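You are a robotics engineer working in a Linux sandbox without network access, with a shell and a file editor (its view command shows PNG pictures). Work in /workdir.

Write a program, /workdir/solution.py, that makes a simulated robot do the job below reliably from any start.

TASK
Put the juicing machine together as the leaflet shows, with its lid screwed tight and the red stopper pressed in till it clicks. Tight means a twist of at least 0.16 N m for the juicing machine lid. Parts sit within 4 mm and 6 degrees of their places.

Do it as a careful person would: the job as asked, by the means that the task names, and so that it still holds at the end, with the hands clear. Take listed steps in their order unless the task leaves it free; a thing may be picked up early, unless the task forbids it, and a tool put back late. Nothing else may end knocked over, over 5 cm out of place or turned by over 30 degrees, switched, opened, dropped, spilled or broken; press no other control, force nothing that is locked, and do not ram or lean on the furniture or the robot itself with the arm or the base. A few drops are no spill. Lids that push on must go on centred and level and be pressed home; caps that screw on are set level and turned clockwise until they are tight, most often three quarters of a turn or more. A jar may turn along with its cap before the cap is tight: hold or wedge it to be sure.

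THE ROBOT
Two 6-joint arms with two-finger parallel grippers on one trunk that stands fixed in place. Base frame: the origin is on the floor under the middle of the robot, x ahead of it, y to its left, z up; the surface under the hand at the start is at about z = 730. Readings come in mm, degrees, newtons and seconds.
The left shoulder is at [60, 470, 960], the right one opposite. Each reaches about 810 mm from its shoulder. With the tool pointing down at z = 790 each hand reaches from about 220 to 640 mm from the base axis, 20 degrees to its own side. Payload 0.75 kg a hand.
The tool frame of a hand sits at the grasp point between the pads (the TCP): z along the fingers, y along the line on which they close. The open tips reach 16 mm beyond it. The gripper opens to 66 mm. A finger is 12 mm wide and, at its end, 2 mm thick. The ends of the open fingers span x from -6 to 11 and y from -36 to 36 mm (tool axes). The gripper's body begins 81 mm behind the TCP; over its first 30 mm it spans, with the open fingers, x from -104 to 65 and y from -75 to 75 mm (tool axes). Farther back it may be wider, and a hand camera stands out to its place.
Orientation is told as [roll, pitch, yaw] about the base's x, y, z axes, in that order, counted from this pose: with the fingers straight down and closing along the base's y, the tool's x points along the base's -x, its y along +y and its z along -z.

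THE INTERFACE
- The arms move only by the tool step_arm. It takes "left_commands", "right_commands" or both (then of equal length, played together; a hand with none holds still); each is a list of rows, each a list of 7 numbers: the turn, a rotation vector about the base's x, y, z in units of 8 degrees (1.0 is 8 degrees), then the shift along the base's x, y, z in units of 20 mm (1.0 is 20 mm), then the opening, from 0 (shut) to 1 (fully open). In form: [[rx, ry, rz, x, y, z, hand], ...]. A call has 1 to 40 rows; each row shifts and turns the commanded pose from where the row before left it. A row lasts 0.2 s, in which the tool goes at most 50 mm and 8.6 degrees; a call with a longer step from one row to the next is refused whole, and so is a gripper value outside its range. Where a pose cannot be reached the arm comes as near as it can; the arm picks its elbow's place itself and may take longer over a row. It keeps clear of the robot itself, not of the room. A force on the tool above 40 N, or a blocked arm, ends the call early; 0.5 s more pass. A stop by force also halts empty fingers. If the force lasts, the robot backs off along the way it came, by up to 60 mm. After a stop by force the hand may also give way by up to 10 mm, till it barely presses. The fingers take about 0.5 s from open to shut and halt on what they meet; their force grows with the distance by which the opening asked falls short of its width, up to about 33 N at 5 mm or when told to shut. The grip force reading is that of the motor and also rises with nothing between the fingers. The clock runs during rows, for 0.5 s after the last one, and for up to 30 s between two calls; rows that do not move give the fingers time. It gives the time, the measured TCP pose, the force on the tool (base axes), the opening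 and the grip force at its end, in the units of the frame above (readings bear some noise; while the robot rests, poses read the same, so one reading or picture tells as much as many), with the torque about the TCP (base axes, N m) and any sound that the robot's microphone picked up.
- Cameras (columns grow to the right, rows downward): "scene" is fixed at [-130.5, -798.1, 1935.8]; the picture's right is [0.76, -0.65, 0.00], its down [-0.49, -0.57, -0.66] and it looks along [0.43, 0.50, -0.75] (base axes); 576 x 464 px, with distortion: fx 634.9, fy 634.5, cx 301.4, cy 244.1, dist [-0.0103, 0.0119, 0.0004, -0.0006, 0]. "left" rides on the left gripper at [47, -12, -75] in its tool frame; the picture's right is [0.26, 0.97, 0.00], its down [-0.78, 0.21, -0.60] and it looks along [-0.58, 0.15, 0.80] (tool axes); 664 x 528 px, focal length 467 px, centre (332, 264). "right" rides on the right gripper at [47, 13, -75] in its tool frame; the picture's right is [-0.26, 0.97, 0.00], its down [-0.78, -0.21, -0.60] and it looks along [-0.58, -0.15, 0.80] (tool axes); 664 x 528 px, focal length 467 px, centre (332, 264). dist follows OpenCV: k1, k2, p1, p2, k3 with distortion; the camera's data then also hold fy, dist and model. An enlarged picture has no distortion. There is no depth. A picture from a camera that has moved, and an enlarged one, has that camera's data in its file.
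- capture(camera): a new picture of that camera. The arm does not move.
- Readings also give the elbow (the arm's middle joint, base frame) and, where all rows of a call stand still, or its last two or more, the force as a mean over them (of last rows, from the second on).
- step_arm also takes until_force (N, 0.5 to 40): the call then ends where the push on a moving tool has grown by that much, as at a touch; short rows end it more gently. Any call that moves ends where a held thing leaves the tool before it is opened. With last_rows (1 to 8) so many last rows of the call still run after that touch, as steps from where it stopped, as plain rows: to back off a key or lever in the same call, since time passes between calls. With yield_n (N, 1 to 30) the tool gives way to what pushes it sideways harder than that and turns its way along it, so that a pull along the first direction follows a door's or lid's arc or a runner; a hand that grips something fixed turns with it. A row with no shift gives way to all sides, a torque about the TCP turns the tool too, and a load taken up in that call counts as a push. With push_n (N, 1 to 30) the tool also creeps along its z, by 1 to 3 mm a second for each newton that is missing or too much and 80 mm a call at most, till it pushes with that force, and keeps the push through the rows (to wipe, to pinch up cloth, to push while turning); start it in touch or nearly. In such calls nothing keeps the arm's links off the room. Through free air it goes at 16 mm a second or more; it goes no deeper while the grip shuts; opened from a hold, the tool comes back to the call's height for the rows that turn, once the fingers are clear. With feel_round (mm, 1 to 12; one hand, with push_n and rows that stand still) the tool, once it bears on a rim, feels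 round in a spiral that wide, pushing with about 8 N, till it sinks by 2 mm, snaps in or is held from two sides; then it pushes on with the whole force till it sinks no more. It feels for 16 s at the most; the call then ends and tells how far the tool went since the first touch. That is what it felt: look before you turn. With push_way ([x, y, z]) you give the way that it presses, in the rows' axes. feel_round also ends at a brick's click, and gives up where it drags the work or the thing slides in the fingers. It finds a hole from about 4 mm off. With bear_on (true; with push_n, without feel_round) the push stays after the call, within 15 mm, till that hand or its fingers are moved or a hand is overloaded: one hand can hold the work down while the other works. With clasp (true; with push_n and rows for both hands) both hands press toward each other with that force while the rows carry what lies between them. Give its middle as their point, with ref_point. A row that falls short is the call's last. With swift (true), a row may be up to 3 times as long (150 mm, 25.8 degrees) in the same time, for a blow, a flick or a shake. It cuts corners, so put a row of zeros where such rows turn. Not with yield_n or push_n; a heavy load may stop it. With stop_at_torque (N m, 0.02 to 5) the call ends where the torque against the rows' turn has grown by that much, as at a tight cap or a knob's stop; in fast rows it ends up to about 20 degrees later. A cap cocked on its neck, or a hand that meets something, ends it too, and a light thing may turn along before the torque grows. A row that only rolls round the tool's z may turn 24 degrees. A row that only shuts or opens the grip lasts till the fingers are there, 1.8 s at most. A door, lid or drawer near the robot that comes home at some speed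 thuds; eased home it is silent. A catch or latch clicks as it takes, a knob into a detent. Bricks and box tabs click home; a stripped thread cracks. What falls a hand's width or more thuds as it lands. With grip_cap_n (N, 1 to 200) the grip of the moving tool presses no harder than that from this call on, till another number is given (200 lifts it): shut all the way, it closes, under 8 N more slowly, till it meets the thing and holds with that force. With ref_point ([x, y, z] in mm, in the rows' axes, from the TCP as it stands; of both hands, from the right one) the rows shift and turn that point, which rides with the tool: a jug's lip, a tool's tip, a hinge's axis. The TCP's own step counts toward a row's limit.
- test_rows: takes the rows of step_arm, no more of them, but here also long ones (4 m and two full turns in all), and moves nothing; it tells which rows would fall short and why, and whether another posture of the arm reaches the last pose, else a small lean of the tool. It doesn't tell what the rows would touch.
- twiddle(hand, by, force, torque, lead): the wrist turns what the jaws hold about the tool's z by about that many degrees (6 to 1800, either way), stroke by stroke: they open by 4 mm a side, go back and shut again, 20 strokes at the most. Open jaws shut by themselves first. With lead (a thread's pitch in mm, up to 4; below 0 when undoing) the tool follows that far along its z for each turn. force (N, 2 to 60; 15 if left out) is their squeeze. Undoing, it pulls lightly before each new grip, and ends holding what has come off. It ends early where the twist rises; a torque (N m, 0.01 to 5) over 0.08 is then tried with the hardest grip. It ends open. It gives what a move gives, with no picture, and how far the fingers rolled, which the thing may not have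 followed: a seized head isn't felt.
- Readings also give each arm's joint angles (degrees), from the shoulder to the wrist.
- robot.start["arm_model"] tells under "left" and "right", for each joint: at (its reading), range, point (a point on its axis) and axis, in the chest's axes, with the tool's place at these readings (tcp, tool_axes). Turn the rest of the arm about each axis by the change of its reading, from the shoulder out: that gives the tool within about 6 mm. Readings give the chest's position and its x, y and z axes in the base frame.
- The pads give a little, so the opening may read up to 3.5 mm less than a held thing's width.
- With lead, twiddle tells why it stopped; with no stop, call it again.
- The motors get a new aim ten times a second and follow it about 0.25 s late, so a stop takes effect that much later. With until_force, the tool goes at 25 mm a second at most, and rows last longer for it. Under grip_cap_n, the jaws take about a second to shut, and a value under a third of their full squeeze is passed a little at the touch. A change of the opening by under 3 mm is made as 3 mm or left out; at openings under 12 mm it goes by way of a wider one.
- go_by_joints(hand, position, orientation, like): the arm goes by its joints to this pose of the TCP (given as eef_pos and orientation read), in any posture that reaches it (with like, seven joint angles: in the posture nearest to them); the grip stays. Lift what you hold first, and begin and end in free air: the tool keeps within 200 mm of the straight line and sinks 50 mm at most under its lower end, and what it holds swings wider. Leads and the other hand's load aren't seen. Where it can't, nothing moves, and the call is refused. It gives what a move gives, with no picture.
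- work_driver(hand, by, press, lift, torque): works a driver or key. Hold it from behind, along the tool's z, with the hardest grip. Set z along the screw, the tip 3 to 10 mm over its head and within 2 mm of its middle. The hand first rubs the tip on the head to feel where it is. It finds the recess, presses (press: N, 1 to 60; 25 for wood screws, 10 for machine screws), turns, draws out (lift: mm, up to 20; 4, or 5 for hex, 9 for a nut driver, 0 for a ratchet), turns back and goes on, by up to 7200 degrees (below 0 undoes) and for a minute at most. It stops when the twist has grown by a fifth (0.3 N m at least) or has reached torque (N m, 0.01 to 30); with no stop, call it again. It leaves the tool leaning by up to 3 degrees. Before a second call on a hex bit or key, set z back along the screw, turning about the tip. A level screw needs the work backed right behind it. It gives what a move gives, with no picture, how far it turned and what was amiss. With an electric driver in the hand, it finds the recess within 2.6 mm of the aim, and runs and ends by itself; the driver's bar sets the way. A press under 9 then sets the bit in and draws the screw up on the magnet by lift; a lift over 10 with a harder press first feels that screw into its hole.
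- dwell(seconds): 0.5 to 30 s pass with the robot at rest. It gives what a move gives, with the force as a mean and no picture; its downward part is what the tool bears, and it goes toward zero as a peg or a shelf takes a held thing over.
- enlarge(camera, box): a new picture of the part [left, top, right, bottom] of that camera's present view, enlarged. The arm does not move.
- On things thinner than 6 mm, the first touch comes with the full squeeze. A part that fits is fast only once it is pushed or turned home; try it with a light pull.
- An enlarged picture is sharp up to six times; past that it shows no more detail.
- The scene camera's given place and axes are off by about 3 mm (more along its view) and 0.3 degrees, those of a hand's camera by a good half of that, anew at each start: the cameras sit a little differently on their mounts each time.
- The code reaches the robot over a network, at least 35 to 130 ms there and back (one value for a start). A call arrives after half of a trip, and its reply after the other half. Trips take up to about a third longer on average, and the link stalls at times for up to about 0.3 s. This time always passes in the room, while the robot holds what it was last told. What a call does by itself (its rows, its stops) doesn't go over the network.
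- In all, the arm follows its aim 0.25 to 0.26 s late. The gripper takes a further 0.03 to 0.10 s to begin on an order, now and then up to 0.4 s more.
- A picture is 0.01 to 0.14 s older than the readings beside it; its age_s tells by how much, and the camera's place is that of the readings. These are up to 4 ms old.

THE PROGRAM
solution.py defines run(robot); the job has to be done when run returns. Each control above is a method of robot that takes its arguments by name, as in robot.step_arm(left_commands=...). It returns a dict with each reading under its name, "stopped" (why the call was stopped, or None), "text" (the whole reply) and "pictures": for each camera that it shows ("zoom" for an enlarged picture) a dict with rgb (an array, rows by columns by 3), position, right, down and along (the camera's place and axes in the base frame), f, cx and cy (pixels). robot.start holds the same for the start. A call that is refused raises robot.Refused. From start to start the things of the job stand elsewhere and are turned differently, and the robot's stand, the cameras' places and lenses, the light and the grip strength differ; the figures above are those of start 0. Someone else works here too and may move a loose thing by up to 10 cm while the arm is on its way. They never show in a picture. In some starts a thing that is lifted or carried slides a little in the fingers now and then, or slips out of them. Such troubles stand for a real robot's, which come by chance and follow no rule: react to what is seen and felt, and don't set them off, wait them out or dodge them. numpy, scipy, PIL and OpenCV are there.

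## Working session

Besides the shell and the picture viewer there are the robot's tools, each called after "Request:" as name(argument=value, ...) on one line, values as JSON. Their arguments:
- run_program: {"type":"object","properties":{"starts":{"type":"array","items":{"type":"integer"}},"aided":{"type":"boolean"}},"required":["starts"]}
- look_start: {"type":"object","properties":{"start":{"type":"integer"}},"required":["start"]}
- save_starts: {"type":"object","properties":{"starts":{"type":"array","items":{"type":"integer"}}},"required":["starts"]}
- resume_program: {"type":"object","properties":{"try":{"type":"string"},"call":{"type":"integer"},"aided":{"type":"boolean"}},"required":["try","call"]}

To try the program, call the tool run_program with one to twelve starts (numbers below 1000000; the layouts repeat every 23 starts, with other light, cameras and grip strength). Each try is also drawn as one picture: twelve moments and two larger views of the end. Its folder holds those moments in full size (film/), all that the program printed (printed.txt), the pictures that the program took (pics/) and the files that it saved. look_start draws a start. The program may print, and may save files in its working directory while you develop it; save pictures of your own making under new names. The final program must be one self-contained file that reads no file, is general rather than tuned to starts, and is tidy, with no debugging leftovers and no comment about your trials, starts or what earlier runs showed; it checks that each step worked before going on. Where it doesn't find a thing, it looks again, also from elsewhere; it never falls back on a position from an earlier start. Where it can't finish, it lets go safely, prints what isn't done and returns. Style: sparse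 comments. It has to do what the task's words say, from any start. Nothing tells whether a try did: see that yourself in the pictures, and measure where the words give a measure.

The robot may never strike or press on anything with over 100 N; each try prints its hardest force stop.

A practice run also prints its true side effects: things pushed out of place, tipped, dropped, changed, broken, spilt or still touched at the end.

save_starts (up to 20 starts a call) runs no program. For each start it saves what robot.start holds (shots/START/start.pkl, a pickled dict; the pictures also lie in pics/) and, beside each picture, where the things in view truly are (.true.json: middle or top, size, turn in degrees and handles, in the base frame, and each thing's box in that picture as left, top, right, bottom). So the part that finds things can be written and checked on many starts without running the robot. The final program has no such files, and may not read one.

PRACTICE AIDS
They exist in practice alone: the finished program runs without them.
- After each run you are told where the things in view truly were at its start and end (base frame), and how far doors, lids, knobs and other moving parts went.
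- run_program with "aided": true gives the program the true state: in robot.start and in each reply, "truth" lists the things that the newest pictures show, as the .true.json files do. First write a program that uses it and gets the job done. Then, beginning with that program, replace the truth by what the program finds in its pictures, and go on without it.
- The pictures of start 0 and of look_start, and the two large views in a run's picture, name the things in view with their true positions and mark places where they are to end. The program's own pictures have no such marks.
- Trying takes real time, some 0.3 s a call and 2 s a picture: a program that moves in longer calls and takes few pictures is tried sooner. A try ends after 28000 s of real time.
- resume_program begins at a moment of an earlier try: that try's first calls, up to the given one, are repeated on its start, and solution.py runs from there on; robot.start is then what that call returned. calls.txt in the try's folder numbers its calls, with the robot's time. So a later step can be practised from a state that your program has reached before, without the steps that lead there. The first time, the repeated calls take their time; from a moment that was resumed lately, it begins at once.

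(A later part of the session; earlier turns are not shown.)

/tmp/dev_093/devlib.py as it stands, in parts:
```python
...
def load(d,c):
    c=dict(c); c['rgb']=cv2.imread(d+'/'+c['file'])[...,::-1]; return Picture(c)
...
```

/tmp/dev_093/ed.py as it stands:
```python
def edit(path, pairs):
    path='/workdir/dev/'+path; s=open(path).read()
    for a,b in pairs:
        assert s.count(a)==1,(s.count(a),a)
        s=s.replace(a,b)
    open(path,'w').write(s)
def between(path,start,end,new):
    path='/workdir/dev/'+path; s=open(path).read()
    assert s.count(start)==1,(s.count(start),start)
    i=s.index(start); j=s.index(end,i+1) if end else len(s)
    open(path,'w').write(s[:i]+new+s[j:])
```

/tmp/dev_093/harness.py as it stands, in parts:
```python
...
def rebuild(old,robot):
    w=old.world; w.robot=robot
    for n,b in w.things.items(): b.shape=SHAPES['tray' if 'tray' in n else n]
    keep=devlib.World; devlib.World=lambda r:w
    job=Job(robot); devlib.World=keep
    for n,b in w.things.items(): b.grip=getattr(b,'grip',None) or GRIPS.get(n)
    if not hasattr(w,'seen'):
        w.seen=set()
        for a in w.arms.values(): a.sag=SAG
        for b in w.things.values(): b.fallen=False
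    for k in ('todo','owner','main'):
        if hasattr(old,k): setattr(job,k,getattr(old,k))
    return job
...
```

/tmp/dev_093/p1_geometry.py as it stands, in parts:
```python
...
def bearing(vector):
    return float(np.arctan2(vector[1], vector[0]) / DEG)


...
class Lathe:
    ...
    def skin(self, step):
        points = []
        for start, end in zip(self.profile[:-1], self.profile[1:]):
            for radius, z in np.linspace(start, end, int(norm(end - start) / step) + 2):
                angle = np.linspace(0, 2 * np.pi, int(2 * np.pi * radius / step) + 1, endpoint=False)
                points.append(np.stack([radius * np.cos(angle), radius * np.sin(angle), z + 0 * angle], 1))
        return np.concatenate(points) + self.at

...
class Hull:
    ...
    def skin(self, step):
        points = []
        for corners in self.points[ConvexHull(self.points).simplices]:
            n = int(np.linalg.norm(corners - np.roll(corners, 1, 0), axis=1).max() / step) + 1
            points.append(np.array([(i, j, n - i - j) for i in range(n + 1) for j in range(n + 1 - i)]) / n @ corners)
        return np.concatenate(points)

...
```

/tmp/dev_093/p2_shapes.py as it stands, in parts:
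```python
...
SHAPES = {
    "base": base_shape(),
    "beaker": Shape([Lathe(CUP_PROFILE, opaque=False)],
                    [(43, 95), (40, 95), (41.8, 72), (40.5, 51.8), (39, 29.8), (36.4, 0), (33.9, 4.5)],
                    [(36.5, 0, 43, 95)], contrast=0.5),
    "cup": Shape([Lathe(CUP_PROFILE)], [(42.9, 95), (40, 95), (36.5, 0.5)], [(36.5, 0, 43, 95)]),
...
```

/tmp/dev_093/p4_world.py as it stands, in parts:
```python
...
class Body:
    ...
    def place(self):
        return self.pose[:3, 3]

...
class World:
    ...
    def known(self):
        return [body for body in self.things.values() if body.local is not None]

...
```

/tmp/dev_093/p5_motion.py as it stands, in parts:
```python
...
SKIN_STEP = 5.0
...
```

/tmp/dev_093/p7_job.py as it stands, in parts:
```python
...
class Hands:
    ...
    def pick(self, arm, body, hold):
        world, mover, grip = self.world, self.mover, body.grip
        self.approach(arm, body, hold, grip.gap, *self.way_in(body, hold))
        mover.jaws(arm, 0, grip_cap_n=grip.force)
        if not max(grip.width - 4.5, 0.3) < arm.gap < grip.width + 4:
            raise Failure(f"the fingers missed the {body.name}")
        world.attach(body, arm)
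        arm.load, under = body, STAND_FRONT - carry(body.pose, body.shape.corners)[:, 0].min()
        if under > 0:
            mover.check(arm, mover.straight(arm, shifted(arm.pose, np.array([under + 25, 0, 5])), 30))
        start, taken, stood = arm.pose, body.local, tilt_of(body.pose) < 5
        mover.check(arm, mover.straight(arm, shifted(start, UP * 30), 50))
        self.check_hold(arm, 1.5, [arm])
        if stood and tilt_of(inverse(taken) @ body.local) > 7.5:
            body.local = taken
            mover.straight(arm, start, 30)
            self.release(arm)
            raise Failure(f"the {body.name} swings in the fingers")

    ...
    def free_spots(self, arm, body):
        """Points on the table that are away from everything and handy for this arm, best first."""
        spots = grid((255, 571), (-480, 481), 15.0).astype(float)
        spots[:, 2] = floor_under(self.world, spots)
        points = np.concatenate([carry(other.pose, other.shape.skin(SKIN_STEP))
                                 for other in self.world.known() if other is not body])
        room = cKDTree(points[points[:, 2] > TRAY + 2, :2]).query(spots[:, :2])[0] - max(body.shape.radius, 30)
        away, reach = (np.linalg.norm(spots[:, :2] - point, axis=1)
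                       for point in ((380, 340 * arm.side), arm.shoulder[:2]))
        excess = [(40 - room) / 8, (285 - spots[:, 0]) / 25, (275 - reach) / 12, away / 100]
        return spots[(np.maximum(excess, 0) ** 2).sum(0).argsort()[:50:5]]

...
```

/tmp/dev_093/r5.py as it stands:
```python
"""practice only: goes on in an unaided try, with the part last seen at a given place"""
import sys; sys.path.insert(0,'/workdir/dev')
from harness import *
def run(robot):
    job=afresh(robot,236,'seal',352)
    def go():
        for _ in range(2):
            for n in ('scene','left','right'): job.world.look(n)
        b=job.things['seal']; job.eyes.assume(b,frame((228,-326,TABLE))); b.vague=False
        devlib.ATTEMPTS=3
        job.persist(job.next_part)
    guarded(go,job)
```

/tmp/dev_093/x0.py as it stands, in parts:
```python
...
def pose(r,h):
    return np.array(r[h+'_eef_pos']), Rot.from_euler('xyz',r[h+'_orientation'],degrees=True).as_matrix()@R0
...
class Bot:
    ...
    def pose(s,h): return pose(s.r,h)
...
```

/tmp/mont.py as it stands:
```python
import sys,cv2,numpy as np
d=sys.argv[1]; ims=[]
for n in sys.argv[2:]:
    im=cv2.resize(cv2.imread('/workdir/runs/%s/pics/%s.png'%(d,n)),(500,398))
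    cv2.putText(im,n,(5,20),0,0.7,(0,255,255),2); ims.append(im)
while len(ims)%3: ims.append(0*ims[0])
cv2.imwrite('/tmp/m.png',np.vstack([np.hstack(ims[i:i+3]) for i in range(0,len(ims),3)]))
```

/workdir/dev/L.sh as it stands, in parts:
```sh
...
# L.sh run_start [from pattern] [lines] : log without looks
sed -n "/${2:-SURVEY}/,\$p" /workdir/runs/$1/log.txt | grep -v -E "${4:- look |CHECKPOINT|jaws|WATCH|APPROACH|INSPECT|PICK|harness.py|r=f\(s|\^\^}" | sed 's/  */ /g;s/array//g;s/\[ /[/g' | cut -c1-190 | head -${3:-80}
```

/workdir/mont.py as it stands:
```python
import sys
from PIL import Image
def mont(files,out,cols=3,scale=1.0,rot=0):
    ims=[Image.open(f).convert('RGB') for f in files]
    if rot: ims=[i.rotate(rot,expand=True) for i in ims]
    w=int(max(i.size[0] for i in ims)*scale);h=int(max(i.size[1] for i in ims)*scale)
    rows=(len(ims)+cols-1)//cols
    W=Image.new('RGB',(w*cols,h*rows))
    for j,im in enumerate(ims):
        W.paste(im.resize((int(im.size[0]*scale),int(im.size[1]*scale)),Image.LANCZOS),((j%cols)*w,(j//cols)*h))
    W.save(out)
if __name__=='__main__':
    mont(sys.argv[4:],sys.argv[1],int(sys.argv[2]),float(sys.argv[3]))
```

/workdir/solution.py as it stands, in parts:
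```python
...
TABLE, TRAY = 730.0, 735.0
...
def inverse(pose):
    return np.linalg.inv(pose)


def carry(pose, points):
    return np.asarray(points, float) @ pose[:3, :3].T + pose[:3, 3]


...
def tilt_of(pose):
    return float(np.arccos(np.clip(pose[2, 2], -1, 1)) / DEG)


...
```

Request:
run_program(starts=[243,244,245,246,247,248,249,250,251,252,253,259], aided=false)

```text
start 243: the program ran to its end; ended at 1113 s after 1058 calls; force stops 0; side effects: none; picture: runs/093_start243/film.png
truly, at the start (base frame, mm): juicing machine base middle [509.0, -58.0, 823.0], turned -87.0 degrees; pulp cup middle [480.0, -497.0, 782.0], turned -88.0 degrees; juice beaker middle [475.0, -297.0, 782.0], turned -88.0 degrees; froth sieve middle [393.0, -400.0, 750.0], turned -88.0 degrees; juicing bowl middle [570.0, 327.0, 777.0], turned -95.0 degrees; shaft seal middle [253.0, -307.0, 740.0], turned 3.0 degrees; wiper cage middle [601.0, -319.0, 766.0], turned -88.0 degrees; strainer basket middle [605.0, -469.0, 772.0], turned -88.0 degrees; juicing auger middle [461.0, 181.0, 775.0], turned -95.0 degrees; feed hopper middle [585.0, 170.0, 757.0], turned -95.0 degrees; food pusher middle [360.0, 210.0, 780.0], turned -95.0 degrees; juicing machine lid middle [405.0, 349.0, 775.0], turned -95.0 degrees; spout stopper middle [495.0, -382.0, 746.0], turned 48.0 degrees; juicing machine fittings tray middle [503.0, -397.0, 734.0], turned -88.0 degrees; juicing machine parts tray middle [490.0, 269.0, 734.0], turned -95.0 degrees
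truly, at the end (base frame, mm): juicing machine base middle [339.0, -47.0, 823.0], turned -91.0 degrees; pulp cup middle [276.0, 27.0, 789.0], turned -102.0 degrees; juice beaker middle [273.0, -116.0, 788.0], turned 116.0 degrees; froth sieve middle [274.0, -115.0, 825.0], turned 142.0 degrees; juicing bowl middle [360.0, -46.0, 912.0], turned -92.0 degrees; feed hopper middle [379.0, -48.0, 1031.0], turned -124.0 degrees; food pusher middle [379.0, -48.0, 1022.0], turned -170.0 degrees; juicing machine lid middle [379.0, -47.0, 985.0], turned 6.0 degrees; spout stopper middle [286.0, -106.0, 898.0], turned 156.0 degrees; juicing machine parts tray middle [490.0, 269.0, 734.0], turned -95.0 degrees; juicing machine fittings tray middle [503.0, -396.0, 734.0], turned -88.0 degrees
setback: the stopper does not go in
the juicing machine is put together

start 244: the program ran to its end; ended at 944 s after 868 calls; force stops 0; side effects: none; picture: runs/093_start244/film.png
truly, at the start (base frame, mm): juicing machine base middle [522.0, 4.0, 823.0], turned -94.0 degrees; pulp cup middle [419.0, -436.0, 782.0], turned 9.0 degrees; juice beaker middle [470.0, -215.0, 782.0], turned -90.0 degrees; froth sieve middle [385.0, -315.0, 750.0], turned -90.0 degrees; juicing bowl middle [569.0, 380.0, 777.0], turned -90.0 degrees; shaft seal middle [266.0, -210.0, 740.0], turned -93.0 degrees; wiper cage middle [595.0, -240.0, 766.0], turned -90.0 degrees; strainer basket middle [552.0, -430.0, 772.0], turned -90.0 degrees; juicing auger middle [473.0, 225.0, 775.0], turned -90.0 degrees; feed hopper middle [598.0, 225.0, 757.0], turned -90.0 degrees; food pusher middle [378.0, 263.0, 780.0], turned 124.0 degrees; juicing machine lid middle [403.0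, 388.0, 775.0], turned -90.0 degrees; spout stopper middle [340.0, -393.0, 746.0], turned -50.0 degrees; juicing machine fittings tray middle [495.0, -315.0, 734.0], turned -90.0 degrees; juicing machine parts tray middle [495.0, 315.0, 734.0], turned -90.0 degrees
truly, at the end (base frame, mm): juicing machine base middle [319.0, -32.0, 823.0], turned -97.0 degrees; pulp cup middle [264.0, 47.0, 789.0], turned 129.0 degrees; juice beaker middle [246.0, -94.0, 788.0], turned -162.0 degrees; froth sieve middle [245.0, -93.0, 825.0], turned 71.0 degrees; juicing bowl middle [339.0, -33.0, 912.0], turned -99.0 degrees; feed hopper middle [358.0, -36.0, 1031.0], turned 176.0 degrees; food pusher middle [357.0, -36.0, 1022.0], turned 163.0 degrees; juicing machine lid middle [358.0, -37.0, 985.0], turned 97.0 degrees; spout stopper middle [259.0, -84.0, 898.0], turned -107.0 degrees; juicing machine fittings tray middle [495.0, -315.0, 734.0], turned -90.0 degrees; juicing machine parts tray middle [495.0, 315.0, 734.0], turned -90.0 degrees
the juicing machine is put together

start 245: the program ran to its end; ended at 925 s after 776 calls; force stops 0; side effects: none; picture: runs/093_start245/film.png
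truly, at the start (base frame, mm): juicing machine base middle [535.0, -50.0, 823.0], turned -84.0 degrees; pulp cup middle [520.0, -486.0, 782.0], turned -95.0 degrees; juice beaker middle [538.0, -287.0, 782.0], turned -95.0 degrees; froth sieve middle [417.0, -345.0, 750.0], turned -73.0 degrees; juicing bowl middle [604.0, 330.0, 777.0], turned -90.0 degrees; shaft seal middle [542.0, -370.0, 744.0], turned 82.0 degrees; wiper cage middle [660.0, -323.0, 766.0], turned -95.0 degrees; strainer basket middle [647.0, -472.0, 772.0], turned -95.0 degrees; juicing auger middle [507.0, 175.0, 775.0], turned -90.0 degrees; feed hopper middle [632.0, 175.0, 757.0], turned -90.0 degrees; food pusher middle [404.0, 196.0, 780.0], turned -90.0 degrees; juicing machine lid middle [438.0, 339.0, 775.0], turned -90.0 degrees; spout stopper middle [259.0, -383.0, 741.0], turned 104.0 degrees; juicing machine fittings tray middle [554.0, -389.0, 734.0], turned -95.0 degrees; juicing machine parts tray middle [530.0, 265.0, 734.0], turned -90.0 degrees
truly, at the end (base frame, mm): juicing machine base middle [331.0, -44.0, 823.0], turned -92.0 degrees; pulp cup middle [270.0, 31.0, 789.0], turned -70.0 degrees; juice beaker middle [263.0, -112.0, 788.0], turned 23.0 degrees; froth sieve middle [263.0, -110.0, 825.0], turned 20.0 degrees; juicing bowl middle [352.0, -43.0, 912.0], turned -94.0 degrees; feed hopper middle [370.0, -45.0, 1031.0], turned -105.0 degrees; food pusher middle [370.0, -45.0, 1022.0], turned 178.0 degrees; juicing machine lid middle [370.0, -45.0, 985.0], turned 173.0 degrees; spout stopper middle [275.0, -101.0, 898.0], turned 177.0 degrees; juicing machine parts tray middle [530.0, 265.0, 734.0], turned -90.0 degrees; juicing machine fittings tray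 middle [554.0, -389.0, 734.0], turned -95.0 degrees
setback: the right arm was stopped in row 23 (right hand): the held thing left the tool; the commanded pose is now the measured one
the juicing machine is put together

start 246: the program ran to its end; ended at 484 s after 413 calls; force stops 0; side effects: none; picture: runs/093_start246/film.png
truly, at the start (base frame, mm): juicing machine base middle [498.0, 96.0, 823.0], turned -94.0 degrees; pulp cup middle [520.0, -315.0, 782.0], turned -90.0 degrees; juice beaker middle [520.0, -115.0, 782.0], turned -90.0 degrees; froth sieve middle [435.0, -215.0, 750.0], turned -90.0 degrees; juicing bowl middle [615.0, 504.0, 777.0], turned -87.0 degrees; shaft seal middle [324.0, -214.0, 740.0], turned 109.0 degrees; wiper cage middle [645.0, -140.0, 766.0], turned -90.0 degrees; strainer basket middle [645.0, -290.0, 772.0], turned -90.0 degrees; juicing auger middle [528.0, 365.0, 775.0], turned -179.0 degrees; feed hopper middle [651.0, 350.0, 757.0], turned -87.0 degrees; food pusher middle [422.0, 360.0, 780.0], turned -87.0 degrees; juicing machine lid middle [448.0, 504.0, 775.0], turned -87.0 degrees; spout stopper middle [448.0, -143.0, 746.0], turned -103.0 degrees
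truly, at the end (base frame, mm): juicing machine base middle [350.0, 74.0, 823.0], turned -93.0 degrees; pulp cup middle [289.0, 150.0, 789.0], turned 36.0 degrees; juice beaker middle [282.0, 5.0, 788.0], turned -147.0 degrees; froth sieve middle [281.0, 5.0, 825.0], turned -41.0 degrees; juicing bowl middle [370.0, 74.0, 912.0], turned -93.0 degrees; shaft seal middle [380.0, -301.0, 747.0], turned 135.0 degrees; wiper cage middle [645.0, -140.0, 766.0], turned -90.0 degrees; strainer basket middle [645.0, -290.0, 772.0], turned -90.0 degrees; juicing auger middle [528.0, 365.0, 775.0], turned -179.0 degrees; feed hopper middle [651.0, 350.0, 757.0], turned -87.0 degrees; food pusher middle [422.0, 360.0, 780.0], turned -87.0 degrees; juicing machine lid middle [448.0, 504.0, 775.0], turned -87.0 degrees; spout stopper middle [451.0, -144.0, 746.0], turned -13.0 degrees; juicing machine parts tray middle [544.0, 436.0, 734.0], turned -87.0 degrees; juicing machine fittings tray middle [545.0, -215.0, 734.0], turned -90.0 degrees
setback: the seal swings in the fingers
setback: the seal is not where it was
setback: the seal swings in the fingers
setback: the seal swings in the fingers
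setback: the seal swings in the fingers
setback: the seal swings in the fingers
gave up after 6 attempts
not done: seal, cage, strainer, auger, lid, hopper, pusher, stopper

start 247: the program ran to its end; ended at 934 s after 872 calls; force stops 0; side effects: none; picture: runs/093_start247/film.png
truly, at the start (base frame, mm): juicing machine base middle [494.0, -60.0, 823.0], turned -93.0 degrees; pulp cup middle [453.0, -485.0, 782.0], turned -110.0 degrees; juice beaker middle [470.0, -265.0, 782.0], turned -90.0 degrees; froth sieve middle [385.0, -365.0, 750.0], turned -90.0 degrees; juicing bowl middle [569.0, 331.0, 777.0], turned -90.0 degrees; shaft seal middle [370.0, -255.0, 744.0], turned -90.0 degrees; wiper cage middle [595.0, -290.0, 766.0], turned -90.0 degrees; strainer basket middle [595.0, -440.0, 772.0], turned -90.0 degrees; juicing auger middle [473.0, 175.0, 775.0], turned -90.0 degrees; feed hopper middle [598.0, 175.0, 757.0], turned -90.0 degrees; food pusher middle [346.0, 198.0, 780.0], turned 91.0 degrees; juicing machine lid middle [403.0, 338.0, 775.0], turned -90.0 degrees; spout stopper middle [313.0, -251.0, 744.0], turned 176.0 degrees; juicing machine parts tray middle [495.0, 265.0, 734.0], turned -90.0 degrees; juicing machine fittings tray middle [495.0, -365.0, 734.0], turned -90.0 degrees
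truly, at the end (base frame, mm): juicing machine base middle [319.0, -37.0, 823.0], turned -94.0 degrees; pulp cup middle [260.0, 41.0, 789.0], turned -136.0 degrees; juice beaker middle [247.0, -103.0, 788.0], turned -57.0 degrees; froth sieve middle [247.0, -102.0, 825.0], turned -152.0 degrees; juicing bowl middle [340.0, -38.0, 912.0], turned -96.0 degrees; feed hopper middle [359.0, -41.0, 1031.0], turned -127.0 degrees; food pusher middle [358.0, -41.0, 1022.0], turned 146.0 degrees; juicing machine lid middle [359.0, -40.0, 985.0], turned 38.0 degrees; spout stopper middle [262.0, -93.0, 898.0], turned -69.0 degrees; juicing machine fittings tray middle [495.0, -365.0, 734.0], turned -90.0 degrees; juicing machine parts tray middle [495.0, 265.0, 734.0], turned -90.0 degrees
setback: the left arm was stopped in row 6 (left hand): the held thing left the tool; the commanded pose is now the measured one
the juicing machine is put together

start 248: the program ran to its end; ended at 919 s after 835 calls; force stops 0; side effects: none; picture: runs/093_start248/film.png
truly, at the start (base frame, mm): juicing machine base middle [534.0, 56.0, 823.0], turned -89.0 degrees; pulp cup middle [541.0, -413.0, 782.0], turned -88.0 degrees; juice beaker middle [535.0, -213.0, 782.0], turned -88.0 degrees; froth sieve middle [453.0, -316.0, 750.0], turned -88.0 degrees; juicing bowl middle [608.0, 465.0, 777.0], turned -89.0 degrees; shaft seal middle [290.0, -153.0, 740.0], turned -43.0 degrees; wiper cage middle [661.0, -235.0, 766.0], turned -88.0 degrees; strainer basket middle [665.0, -385.0, 772.0], turned -88.0 degrees; juicing auger middle [514.0, 309.0, 775.0], turned -89.0 degrees; feed hopper middle [639.0, 310.0, 757.0], turned -89.0 degrees; food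 pusher middle [416.0, 349.0, 780.0], turned -161.0 degrees; juicing machine lid middle [442.0, 471.0, 775.0], turned -89.0 degrees; spout stopper middle [449.0, -392.0, 746.0], turned -129.0 degrees; juicing machine fittings tray middle [563.0, -313.0, 734.0], turned -88.0 degrees
truly, at the end (base frame, mm): juicing machine base middle [333.0, 46.0, 823.0], turned -93.0 degrees; pulp cup middle [274.0, 122.0, 789.0], turned -45.0 degrees; juice beaker middle [266.0, -21.0, 788.0], turned -70.0 degrees; froth sieve middle [265.0, -19.0, 825.0], turned 65.0 degrees; juicing bowl middle [354.0, 46.0, 912.0], turned -96.0 degrees; feed hopper middle [373.0, 44.0, 1031.0], turned 150.0 degrees; food pusher middle [373.0, 44.0, 1022.0], turned 48.0 degrees; juicing machine lid middle [373.0, 44.0, 985.0], turned -48.0 degrees; spout stopper middle [277.0, -9.0, 898.0], turned 158.0 degrees; juicing machine fittings tray middle [563.0, -313.0, 734.0], turned -88.0 degrees
setback: the lid is not where it was
setback: the stopper is not where it was
the juicing machine is put together

start 249: the program ran to its end; ended at 850 s after 772 calls; force stops 0; side effects: none; picture: runs/093_start249/film.png
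truly, at the start (base frame, mm): juicing machine base middle [451.0, 10.0, 823.0], turned -90.0 degrees; pulp cup middle [484.0, -429.0, 782.0], turned -89.0 degrees; juice beaker middle [479.0, -229.0, 782.0], turned -89.0 degrees; froth sieve middle [396.0, -331.0, 750.0], turned -89.0 degrees; juicing bowl middle [569.0, 380.0, 777.0], turned -90.0 degrees; shaft seal middle [264.0, -312.0, 740.0], turned -36.0 degrees; wiper cage middle [605.0, -251.0, 766.0], turned -89.0 degrees; strainer basket middle [608.0, -401.0, 772.0], turned -89.0 degrees; juicing auger middle [424.0, 253.0, 775.0], turned -101.0 degrees; feed hopper middle [598.0, 225.0, 757.0], turned -90.0 degrees; food pusher middle [247.0, 243.0, 775.0], turned 29.0 degrees; juicing machine lid middle [403.0, 388.0, 775.0], turned -90.0 degrees; spout stopper middle [373.0, -411.0, 746.0], turned -173.0 degrees; juicing machine fittings tray middle [506.0, -328.0, 734.0], turned -89.0 degrees
truly, at the end (base frame, mm): juicing machine base middle [327.0, -40.0, 823.0], turned -90.0 degrees; pulp cup middle [262.0, 32.0, 789.0], turned -124.0 degrees; juice beaker middle [263.0, -111.0, 788.0], turned -143.0 degrees; froth sieve middle [263.0, -110.0, 825.0], turned 14.0 degrees; juicing bowl middle [348.0, -39.0, 912.0], turned -92.0 degrees; feed hopper middle [367.0, -39.0, 1031.0], turned 150.0 degrees; food pusher middle [367.0, -40.0, 1022.0], turned 132.0 degrees; juicing machine lid middle [367.0, -40.0, 985.0], turned 72.0 degrees; spout stopper middle [274.0, -99.0, 898.0], turned -179.0 degrees; juicing machine fittings tray middle [506.0, -328.0, 734.0], turned -89.0 degrees; juicing machine parts tray middle [495.0, 315.0, 734.0], turned -90.0 degrees
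setback: the base is not where it was
the juicing machine is put together

start 250: the program ran to its end; ended at 898 s after 845 calls; force stops 0; side effects: none; picture: runs/093_start250/film.png
truly, at the start (base frame, mm): juicing machine base middle [450.0, -9.0, 823.0], turned -89.0 degrees; pulp cup middle [477.0, -439.0, 782.0], turned -88.0 degrees; juice beaker middle [471.0, -239.0, 782.0], turned -88.0 degrees; froth sieve middle [389.0, -342.0, 750.0], turned -88.0 degrees; juicing bowl middle [564.0, 377.0, 777.0], turned -88.0 degrees; shaft seal middle [265.0, -459.0, 740.0], turned 168.0 degrees; wiper cage middle [596.0, -260.0, 766.0], turned -88.0 degrees; strainer basket middle [601.0, -410.0, 772.0], turned -88.0 degrees; juicing auger middle [473.0, 218.0, 775.0], turned -88.0 degrees; feed hopper middle [598.0, 222.0, 757.0], turned -88.0 degrees; food pusher middle [389.0, 216.0, 780.0], turned 0.0 degrees; juicing machine lid middle [398.0, 379.0, 775.0], turned -88.0 degrees; spout stopper middle [360.0, -481.0, 746.0], turned -96.0 degrees; juicing machine parts tray middle [492.0, 309.0, 734.0], turned -88.0 degrees; juicing machine fittings tray middle [499.0, -338.0, 734.0], turned -88.0 degrees
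truly, at the end (base frame, mm): juicing machine base middle [321.0, -47.0, 823.0], turned -96.0 degrees; pulp cup middle [265.0, 31.0, 789.0], turned 136.0 degrees; juice beaker middle [250.0, -111.0, 788.0], turned -179.0 degrees; froth sieve middle [250.0, -111.0, 825.0], turned -96.0 degrees; juicing bowl middle [342.0, -48.0, 912.0], turned -98.0 degrees; feed hopper middle [360.0, -52.0, 1031.0], turned 151.0 degrees; food pusher middle [360.0, -51.0, 1022.0], turned 59.0 degrees; juicing machine lid middle [361.0, -51.0, 985.0], turned 24.0 degrees; spout stopper middle [262.0, -101.0, 898.0], turned 158.0 degrees; juicing machine fittings tray middle [499.0, -338.0, 734.0], turned -88.0 degrees; juicing machine parts tray middle [492.0, 309.0, 734.0], turned -88.0 degrees
the juicing machine is put together

start 251: the program ran to its end; ended at 972 s after 845 calls; force stops 0; side effects: none; picture: runs/093_start251/film.png
truly, at the start (base frame, mm): juicing machine base middle [493.0, 0.0, 823.0], turned -93.0 degrees; pulp cup middle [490.0, -418.0, 782.0], turned -89.0 degrees; juice beaker middle [486.0, -218.0, 782.0], turned -89.0 degrees; froth sieve middle [262.0, -196.0, 745.0], turned -132.0 degrees; juicing bowl middle [569.0, 380.0, 777.0], turned -90.0 degrees; shaft seal middle [484.0, -305.0, 744.0], turned 76.0 degrees; wiper cage middle [612.0, -241.0, 766.0], turned -89.0 degrees; strainer basket middle [640.0, -410.0, 772.0], turned -164.0 degrees; juicing auger middle [473.0, 225.0, 775.0], turned -90.0 degrees; feed hopper middle [598.0, 225.0, 757.0], turned -90.0 degrees; food pusher middle [370.0, 245.0, 780.0], turned -90.0 degrees; juicing machine lid middle [403.0, 388.0, 775.0], turned -90.0 degrees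; spout stopper middle [415.0, -441.0, 746.0], turned -31.0 degrees; juicing machine fittings tray middle [513.0, -318.0, 734.0], turned -89.0 degrees
truly, at the end (base frame, mm): juicing machine base middle [326.0, -38.0, 823.0], turned -93.0 degrees; pulp cup middle [265.0, 37.0, 789.0], turned -127.0 degrees; juice beaker middle [259.0, -106.0, 788.0], turned 167.0 degrees; froth sieve middle [258.0, -107.0, 825.0], turned -156.0 degrees; juicing bowl middle [347.0, -38.0, 912.0], turned -95.0 degrees; feed hopper middle [366.0, -40.0, 1031.0], turned 147.0 degrees; food pusher middle [365.0, -39.0, 1022.0], turned -18.0 degrees; juicing machine lid middle [366.0, -40.0, 985.0], turned -5.0 degrees; spout stopper middle [270.0, -94.0, 898.0], turned 177.0 degrees; juicing machine parts tray middle [495.0, 315.0, 734.0], turned -90.0 degrees; juicing machine fittings tray middle [513.0, -318.0, 734.0], turned -89.0 degrees
the juicing machine is put together

start 252: the program ran to its end; ended at 908 s after 834 calls; force stops 0; side effects: none; picture: runs/093_start252/film.png
truly, at the start (base frame, mm): juicing machine base middle [557.0, -47.0, 823.0], turned -87.0 degrees; pulp cup middle [509.0, -425.0, 782.0], turned -141.0 degrees; juice beaker middle [520.0, -265.0, 782.0], turned -90.0 degrees; froth sieve middle [252.0, -323.0, 745.0], turned 101.0 degrees; juicing bowl middle [619.0, 330.0, 777.0], turned -90.0 degrees; shaft seal middle [426.0, -293.0, 744.0], turned -39.0 degrees; wiper cage middle [645.0, -290.0, 766.0], turned -90.0 degrees; strainer basket middle [645.0, -440.0, 772.0], turned -90.0 degrees; juicing auger middle [523.0, 175.0, 775.0], turned -90.0 degrees; feed hopper middle [648.0, 175.0, 757.0], turned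 -90.0 degrees; food pusher middle [431.0, 195.0, 780.0], turned 89.0 degrees; juicing machine lid middle [453.0, 338.0, 775.0], turned -90.0 degrees; spout stopper middle [286.0, -441.0, 741.0], turned -172.0 degrees; juicing machine fittings tray middle [545.0, -365.0, 734.0], turned -90.0 degrees
truly, at the end (base frame, mm): juicing machine base middle [317.0, -37.0, 823.0], turned -98.0 degrees; pulp cup middle [265.0, 44.0, 789.0], turned 174.0 degrees; juice beaker middle [243.0, -98.0, 788.0], turned -157.0 degrees; froth sieve middle [243.0, -97.0, 825.0], turned 105.0 degrees; juicing bowl middle [338.0, -39.0, 912.0], turned -101.0 degrees; feed hopper middle [356.0, -43.0, 1031.0], turned -114.0 degrees; food pusher middle [357.0, -44.0, 1022.0], turned 5.0 degrees; juicing machine lid middle [356.0, -43.0, 985.0], turned 79.0 degrees; spout stopper middle [255.0, -87.0, 898.0], turned -179.0 degrees; juicing machine parts tray middle [545.0, 265.0, 734.0], turned -90.0 degrees; juicing machine fittings tray middle [545.0, -365.0, 734.0], turned -90.0 degrees
the juicing machine is put together

start 253: the program ran to its end; ended at 909 s after 799 calls; force stops 0; side effects: none; picture: runs/093_start253/film.png
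truly, at the start (base frame, mm): juicing machine base middle [484.0, -5.0, 823.0], turned -84.0 degrees; pulp cup middle [399.0, -449.0, 782.0], turned 63.0 degrees; juice beaker middle [476.0, -228.0, 782.0], turned -90.0 degrees; froth sieve middle [392.0, -329.0, 750.0], turned -90.0 degrees; juicing bowl middle [564.0, 390.0, 777.0], turned -87.0 degrees; shaft seal middle [484.0, -332.0, 744.0], turned -49.0 degrees; wiper cage middle [601.0, -253.0, 766.0], turned -90.0 degrees; strainer basket middle [602.0, -403.0, 772.0], turned -90.0 degrees; juicing auger middle [477.0, 229.0, 775.0], turned -87.0 degrees; feed hopper middle [602.0, 236.0, 757.0], turned -87.0 degrees; food pusher middle [359.0, 240.0, 780.0], turned 98.0 degrees; juicing machine lid middle [398.0, 388.0, 775.0], turned -87.0 degrees; spout stopper middle [255.0, -331.0, 741.0], turned -58.0 degrees; juicing machine fittings tray middle [502.0, -328.0, 734.0], turned -90.0 degrees; juicing machine parts tray middle [494.0, 320.0, 734.0], turned -87.0 degrees
truly, at the end (base frame, mm): juicing machine base middle [323.0, -40.0, 823.0], turned -93.0 degrees; pulp cup middle [263.0, 35.0, 789.0], turned -43.0 degrees; juice beaker middle [255.0, -107.0, 788.0], turned -60.0 degrees; froth sieve middle [256.0, -106.0, 825.0], turned 55.0 degrees; juicing bowl middle [344.0, -40.0, 912.0], turned -96.0 degrees; feed hopper middle [363.0, -43.0, 1031.0], turned 152.0 degrees; food pusher middle [363.0, -43.0, 1022.0], turned 5.0 degrees; juicing machine lid middle [362.0, -43.0, 985.0], turned 20.0 degrees; spout stopper middle [265.0, -95.0, 898.0], turned -99.0 degrees; juicing machine parts tray middle [494.0, 320.0, 734.0], turned -87.0 degrees; juicing machine fittings tray middle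 [502.0, -328.0, 734.0], turned -90.0 degrees
the juicing machine is put together

start 259: the program ran to its end; ended at 902 s after 805 calls; force stops 0; side effects: none; picture: runs/093_start259/film.png
truly, at the start (base frame, mm): juicing machine base middle [521.0, -64.0, 823.0], turned -88.0 degrees; pulp cup middle [481.0, -474.0, 782.0], turned -90.0 degrees; juice beaker middle [480.0, -274.0, 782.0], turned -90.0 degrees; froth sieve middle [276.0, -512.0, 745.0], turned 80.0 degrees; juicing bowl middle [567.0, 355.0, 777.0], turned -93.0 degrees; shaft seal middle [228.0, -327.0, 740.0], turned -78.0 degrees; wiper cage middle [605.0, -298.0, 766.0], turned -90.0 degrees; strainer basket middle [633.0, -469.0, 772.0], turned 145.0 degrees; juicing auger middle [463.0, 205.0, 775.0], turned -93.0 degrees; feed hopper middle [588.0, 198.0, 757.0], turned -93.0 degrees; food pusher middle [361.0, 230.0, 780.0], turned -93.0 degrees; juicing machine lid middle [402.0, 371.0, 775.0], turned -93.0 degrees; spout stopper middle [376.0, -449.0, 746.0], turned -78.0 degrees; juicing machine fittings tray middle [505.0, -374.0, 734.0], turned -90.0 degrees; juicing machine parts tray middle [490.0, 293.0, 734.0], turned -93.0 degrees
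truly, at the end (base frame, mm): juicing machine base middle [332.0, -43.0, 823.0], turned -95.0 degrees; pulp cup middle [275.0, 36.0, 789.0], turned -149.0 degrees; juice beaker middle [263.0, -109.0, 788.0], turned -117.0 degrees; froth sieve middle [263.0, -108.0, 825.0], turned -50.0 degrees; juicing bowl middle [353.0, -44.0, 912.0], turned -98.0 degrees; feed hopper middle [372.0, -47.0, 1031.0], turned -142.0 degrees; food pusher middle [372.0, -47.0, 1022.0], turned -82.0 degrees; juicing machine lid middle [372.0, -47.0, 985.0], turned -161.0 degrees; spout stopper middle [274.0, -96.0, 898.0], turned -163.0 degrees; juicing machine parts tray middle [490.0, 293.0, 734.0], turned -93.0 degrees; juicing machine fittings tray middle [505.0, -374.0, 734.0], turned -90.0 degrees
setback: the hopper is not where it was
the juicing machine is put together
```

```bash
cd /workdir && ls runs/093_start246/pics/*_right.png | sed 's/.*\///; s/.png//' | tail -48 | tr '\n' ' '; python3 /tmp/mont.py 093_start246 $(ls runs/093_start246/pics/*_right.png | sed 's/.*\///; s/.png//' | tail -32 | head -12)
```

```text
173_right 179_right 184_right 188_right 194_right 198_right 204_right 218_right 224_right 238_right 243_right 251_right 270_right 276_right 288_right 294_right 297_right 300_right 304_right 314_right 317_right 331_right 334_right 339_right 345_right 352_right 356_right 360_right 364_right 368_right 372_right 377_right 385_right 388_right 392_right 398_right 406_right 409_right 413_right 420_right 428_right 431_right 435_right 440_right 442_right 444_right 446_right 448_right 
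```

View /tmp/m.png

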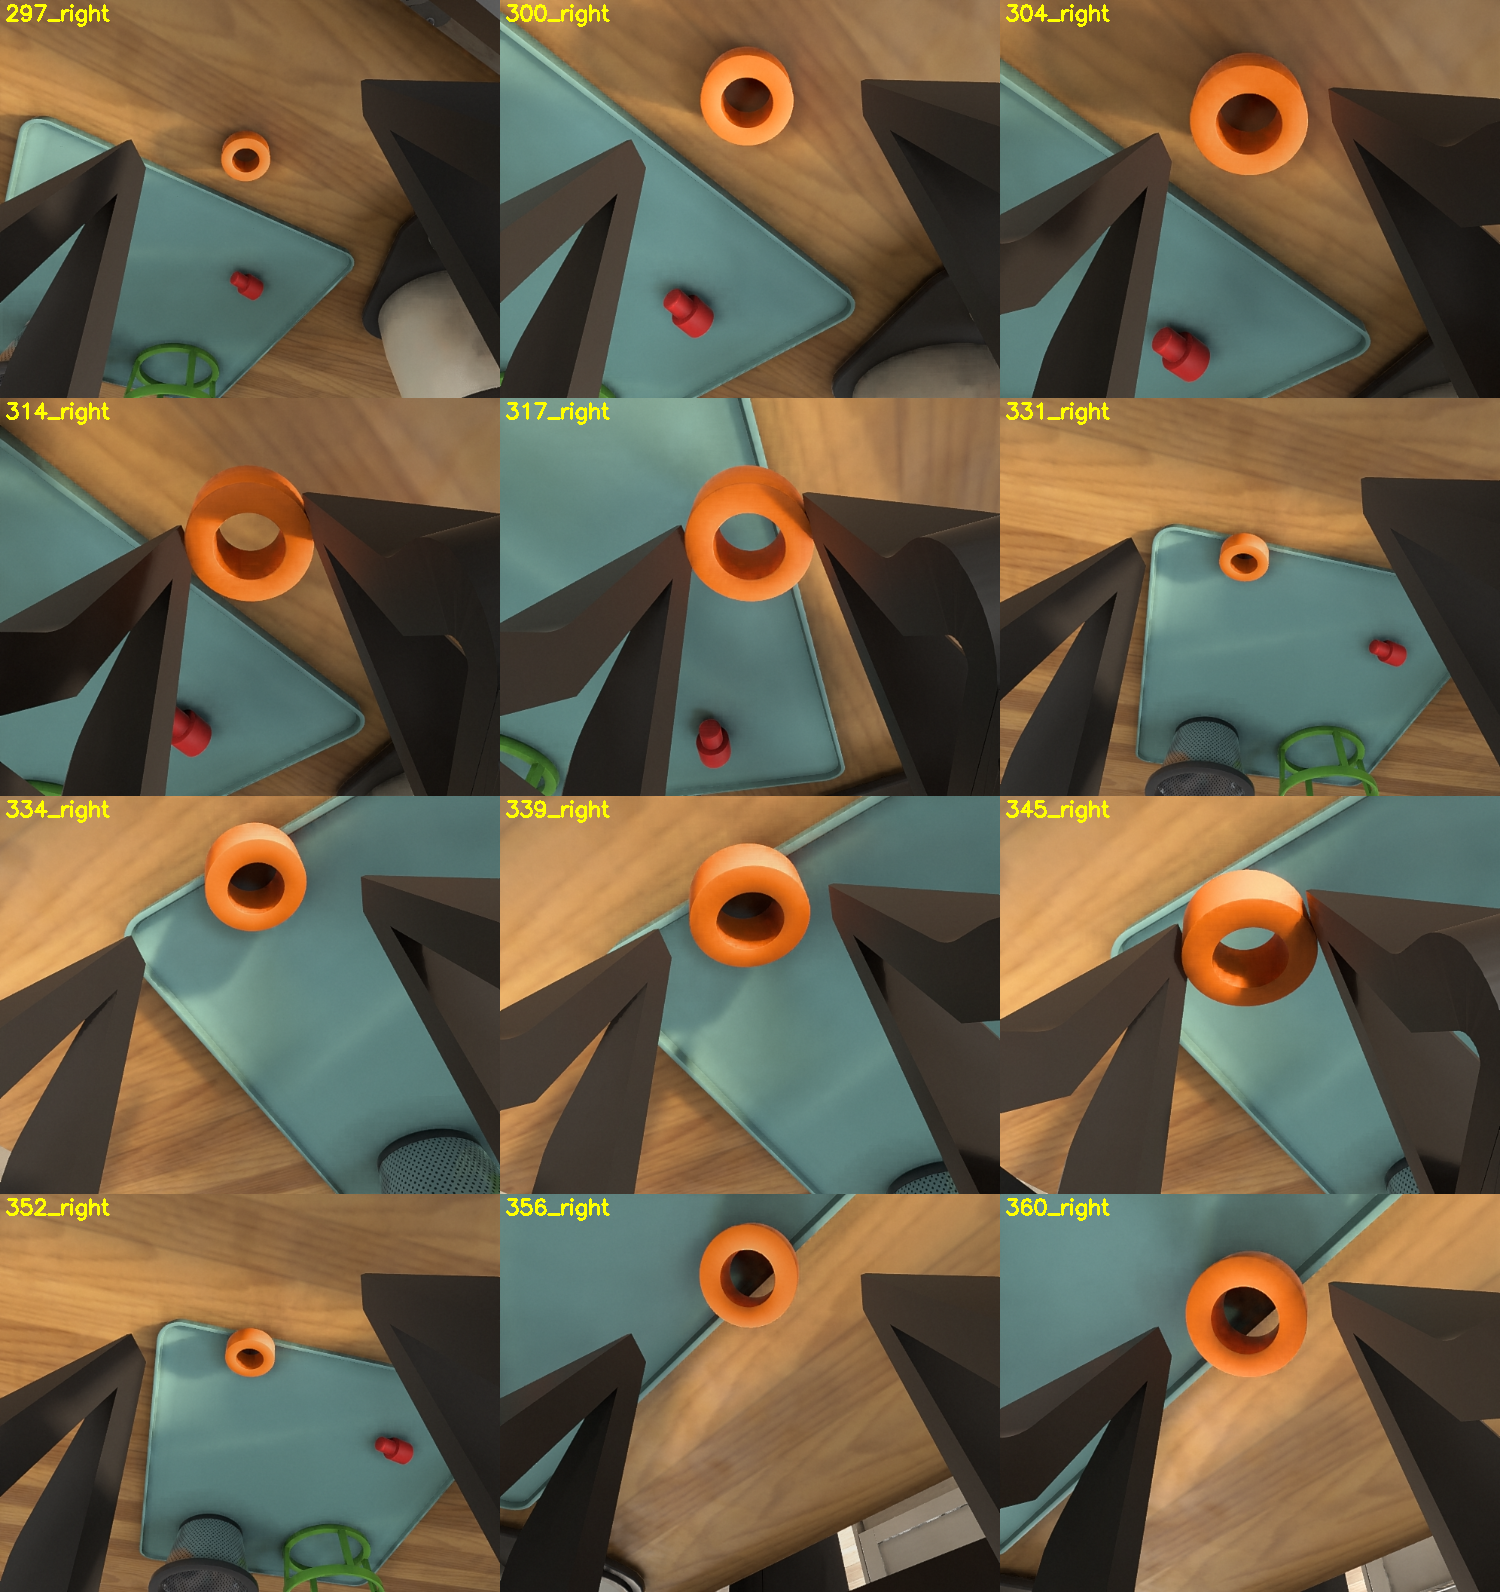

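```bash
cd /workdir && grep -n '"tray"' -A4 dev/p2_shapes.py | head; grep -n "def skin" -A16 dev/p1_geometry.py | head -50; grep -n "class Body" -A14 dev/p4_world.py; cat > /tmp/fs.py <<'E'
import sys; sys.path.insert(0,'/workdir/dev')
from harness import *
s=SHAPES['tray'].skin(SKIN_STEP); print(len(s),np.unique(s[:,2].round(1),return_counts=True))
zs=[]
for f in sorted(glob.glob('/workdir/runs/07[78]_start*/ck_bowl.pkl')):
    n0,job=pickle.load(open(f,'rb')); zs.append([round(job.things[k].place[2],1) for k in ('left tray','right tray')])
print(np.ravel(zs))
E
python3 /tmp/fs.py
```

```text
86:    "tray": tray_shape(),
87-}
88-
89-
90-def finger_shape(side):
142:    def skin(self, step):
143-        points = []
144-        for start, end in zip(self.profile[:-1], self.profile[1:]):
145-            for radius, z in np.linspace(start, end, int(norm(end - start) / step) + 2):
146-                angle = np.linspace(0, 2 * np.pi, int(2 * np.pi * radius / step) + 1, endpoint=False)
147-                points.append(np.stack([radius * np.cos(angle), radius * np.sin(angle), z + 0 * angle], 1))
148-        return np.concatenate(points) + self.at
149-
150-    def corners(self):
151-        return np.array([polar(r, a, z) + self.at for r, z in self.profile for a in range(0, 360, 30)])
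152-
153-
154-class Hull:
155-    """A convex solid."""
156-
157-    def __init__(self, points, margin=0.0):
158-        self.points = np.array(points, float)
--
171:    def skin(self, step):
172-        points = []
173-        for corners in self.points[ConvexHull(self.points).simplices]:
174-            n = int(np.linalg.norm(corners - np.roll(corners, 1, 0), axis=1).max() / step) + 1
175-            points.append(np.array([(i, j, n - i - j) for i in range(n + 1) for j in range(n + 1 - i)]) / n @ corners)
176-        return np.concatenate(points)
177-
178-    def corners(self):
179-        return self.points
180-
181-
182-def box(xs, ys, zs, angle=0.0):
183-    return np.array([[x, y, z] for x in xs for y in ys for z in zs], float) @ about("z", angle).T
184-
185-
186-def box_edges(xs, ys, zs, angle=0.0):
187-    points = box(xs, ys, zs, angle)
--
250:    def skin(self, step):
251-        """Points about one step apart all over the surface."""
252-        if step not in self.skins:
253-            points = np.concatenate([solid.skin(step) for solid in self.solids])
254-            self.skins[step] = points[np.unique(np.round(points / (0.8 * step)), axis=0, return_index=True)[1]]
255-        return self.skins[step]
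11:class Body:
12-    """A thing or camera with an estimated pose. Its six unknowns are a twist in its parent's axes."""
13-
14-    def __init__(self, world, name, shape=None):
15-        self.name, self.shape = name, shape
16-        self.unknowns = world.allot(self, 6)
17-        self.parent = self.local = self.grip = None
18-        self.vague = self.fallen = False
19-
20-    @property
21-    def pose(self):
22-        return self.parent.pose @ self.local if self.parent else self.local
23-
24-    @property
25-    def place(self):
14940 (array([0. , 2. , 2.1, 2.6, 4.5, 6.1, 6.2, 6.3, 6.4, 6.5, 6.6, 6.7, 6.8, 6.9, 7. , 7.1, 7.3, 7.4, 7.5, 7.6, 7.7, 7.8, 7.9, 8. , 8.1, 8.2, 8.3, 8.4, 8.6, 8.7]), array([7209,   99,  109,    3, 6998,  259,    1,    1,    3,    1,    2,    1,    2,    1,    2,    2,    2,    2,    1,    1,    2,    2,    1,    1,    2,    1,    2,
          2,    2,  226]))
[729.6 730.2 729.7 730.4 729.6 730.2 729.1 729.3 730.  730.1 729.5 731.3 730.  729.6 729.4 730.6 730.5 729.7 729.6 729.7 729.4 730.6 730.  730.3 729.5 728.6 730.  730.
 729.5 729.7 729.6 730.1 729.8 730.  729.4 730.1 730.  729.7 730.  730.2 729.8 730.7 729.9 730.8]
```

```bash
cd /workdir && grep -n "def tray_shape" -A12 dev/p2_shapes.py; cat > /tmp/fs.py <<'E'
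import sys; sys.path.insert(0,'/workdir/dev')
from harness import *
s=SHAPES['tray'].skin(SKIN_STEP); s=s[s[:,2]>7]
print('high rim points: -x',(s[:,0]<-150).sum(),'+x',(s[:,0]>150).sum(),'-y',(s[:,1]<-150).sum(),'+y',(s[:,1]>150).sum(), s.min(0),s.max(0))
n0,job=pickle.load(open('/workdir/runs/078_start216/ck_bowl.pkl','rb')); print(bearing(job.things['right tray'].pose[:3,0]))
E
python3 /tmp/fs.py; grep -h "SET_ASIDE" runs/07[0-8]_*/log.txt | wc -l;  grep -h " MOVE " runs/07[78]_*/log.txt | awk '{print $4}' | sort | uniq -c
```

```text
9:def tray_shape():
10-    solids, lines = [Hull(box((-174, 174), (-159, 159), (0, 4.5)))], []
11-    for angle, half, side in ((0, 175, 140), (90, 160, 155), (180, 175, 140), (270, 160, 155)):
12-        solids.append(Hull(box((half - 2.7, half - 0.3), (-side - 10, side + 10), (0, 8.7), angle)))
13-        lines += [box([half - inset], (-side, side), [z], angle) for inset, z in ((0, 9), (3, 9), (0, 0.5))]
14-    return Shape(solids, lines=lines)
15-
16-
17-def base_shape():
18-    half = [(-153, 105), (-148, 117), (-136, 121.6), (-55, 121.6), (58.3, 62.8), (71, 47), (76.5, 22)]
19-    outline = half + [(x, -y) for x, y in half[::-1]]
20-    seats = [tuple(polar(RING_RADIUS, side)[:2]) for side in (JUICE_SIDE, PULP_SIDE)]
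21-    solids = [Hull([(x, y, z) for x, y in outline for z in (0, 10)]),
high rim points: -x 83 +x 54 -y 82 +y 49 [-174.7  -158.5     7.01] [174.7 159.7   8.7]
-1.733201049470065
21
      1 seal
      1 sieve
```

```bash
cd /workdir/dev && python3 - <<'E'
from ed import *
edit('p4_world.py',[("        self.vague = self.fallen = False\n","        self.vague = self.fallen = False\n        self.swings = 0\n")])
edit('p7_job.py',[
 ('''        points = np.concatenate([carry(other.pose, other.shape.skin(SKIN_STEP))
                                 for other in self.world.known() if other is not body])
        room = cKDTree(points[points[:, 2] > TRAY + 2, :2]).query(spots[:, :2])[0] - max(body.shape.radius, 30)
''','''        skins = [(other.pose, other.shape.skin(SKIN_STEP)) for other in self.world.known() if other is not body]
        points = np.concatenate([carry(pose, skin[skin[:, 2] > TRAY - TABLE]) for pose, skin in skins])
        room = cKDTree(points[:, :2]).query(spots[:, :2])[0] - max(body.shape.radius, 30)
'''),
 ('''        if stood and tilt_of(inverse(taken) @ body.local) > 7.5:
            body.local = taken
''','''        if grip.radius and stood and body.swings < 2 and tilt_of(inverse(taken) @ body.local) > 7.5:
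            body.local, body.swings = taken, body.swings + 1
''')])
edit('harness.py',[("    if not hasattr(w,'seen'):","    for b in w.things.values(): b.swings=getattr(b,'swings',0)\n    if not hasattr(w,'seen'):")])
E
sed -i "s/afresh(robot,236,'seal',352)/afresh(robot,246,'seal',413)/; s/(228,-326,TABLE)/(380,-301,TRAY)/; s/ATTEMPTS=3/ATTEMPTS=4/" r5.py; cp r5.py ../solution.py; tail -2 ../runs/093_start246/calls.txt
```

```text
412 480.5 s step_arm
413 483.7 s step_arm
```

Request:
save_starts(starts=[246])

```text
shots/246: start.pkl, pics/000_scene.true.json, pics/000_right.true.json, pics/000_left.true.json
```

Request:
resume_program(try="093_start246", call=412, aided=true)

```text
start 246: the program ran to its end; ended at 865 s after 315 calls; force stops 0; side effects: none; picture: runs/095_start246/film.png
truly, at the start (base frame, mm): juicing machine base middle [498.0, 96.0, 823.0], turned -94.0 degrees; pulp cup middle [520.0, -315.0, 782.0], turned -90.0 degrees; juice beaker middle [520.0, -115.0, 782.0], turned -90.0 degrees; froth sieve middle [435.0, -215.0, 750.0], turned -90.0 degrees; juicing bowl middle [615.0, 504.0, 777.0], turned -87.0 degrees; shaft seal middle [324.0, -214.0, 740.0], turned 109.0 degrees; wiper cage middle [645.0, -140.0, 766.0], turned -90.0 degrees; strainer basket middle [645.0, -290.0, 772.0], turned -90.0 degrees; juicing auger middle [528.0, 365.0, 775.0], turned -179.0 degrees; feed hopper middle [651.0, 350.0, 757.0], turned -87.0 degrees; food pusher middle [422.0, 360.0, 780.0], turned -87.0 degrees; juicing machine lid middle [448.0, 504.0, 775.0], turned -87.0 degrees; spout stopper middle [448.0, -143.0, 746.0], turned -103.0 degrees
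truly, at the end (base frame, mm): juicing machine base middle [350.0, 74.0, 823.0], turned -93.0 degrees; pulp cup middle [289.0, 150.0, 789.0], turned 36.0 degrees; juice beaker middle [282.0, 5.0, 788.0], turned -147.0 degrees; juicing bowl middle [370.0, 74.0, 912.0], turned -93.0 degrees; shaft seal middle [453.0, -302.0, 744.0], turned -159.0 degrees; wiper cage middle [645.0, -140.0, 766.0], turned -90.0 degrees; strainer basket middle [645.0, -290.0, 772.0], turned -90.0 degrees; juicing auger middle [528.0, 365.0, 775.0], turned -179.0 degrees; feed hopper middle [651.0, 350.0, 757.0], turned -87.0 degrees; food pusher middle [422.0, 360.0, 780.0], turned -87.0 degrees; juicing machine lid middle [448.0, 504.0, 775.0], turned -87.0 degrees; juicing machine fittings tray middle [545.0, -215.0, 734.0], turned -90.0 degrees; juicing machine parts tray middle [544.0, 436.0, 734.0], turned -87.0 degrees
Failure gave up after 4 attempts
```

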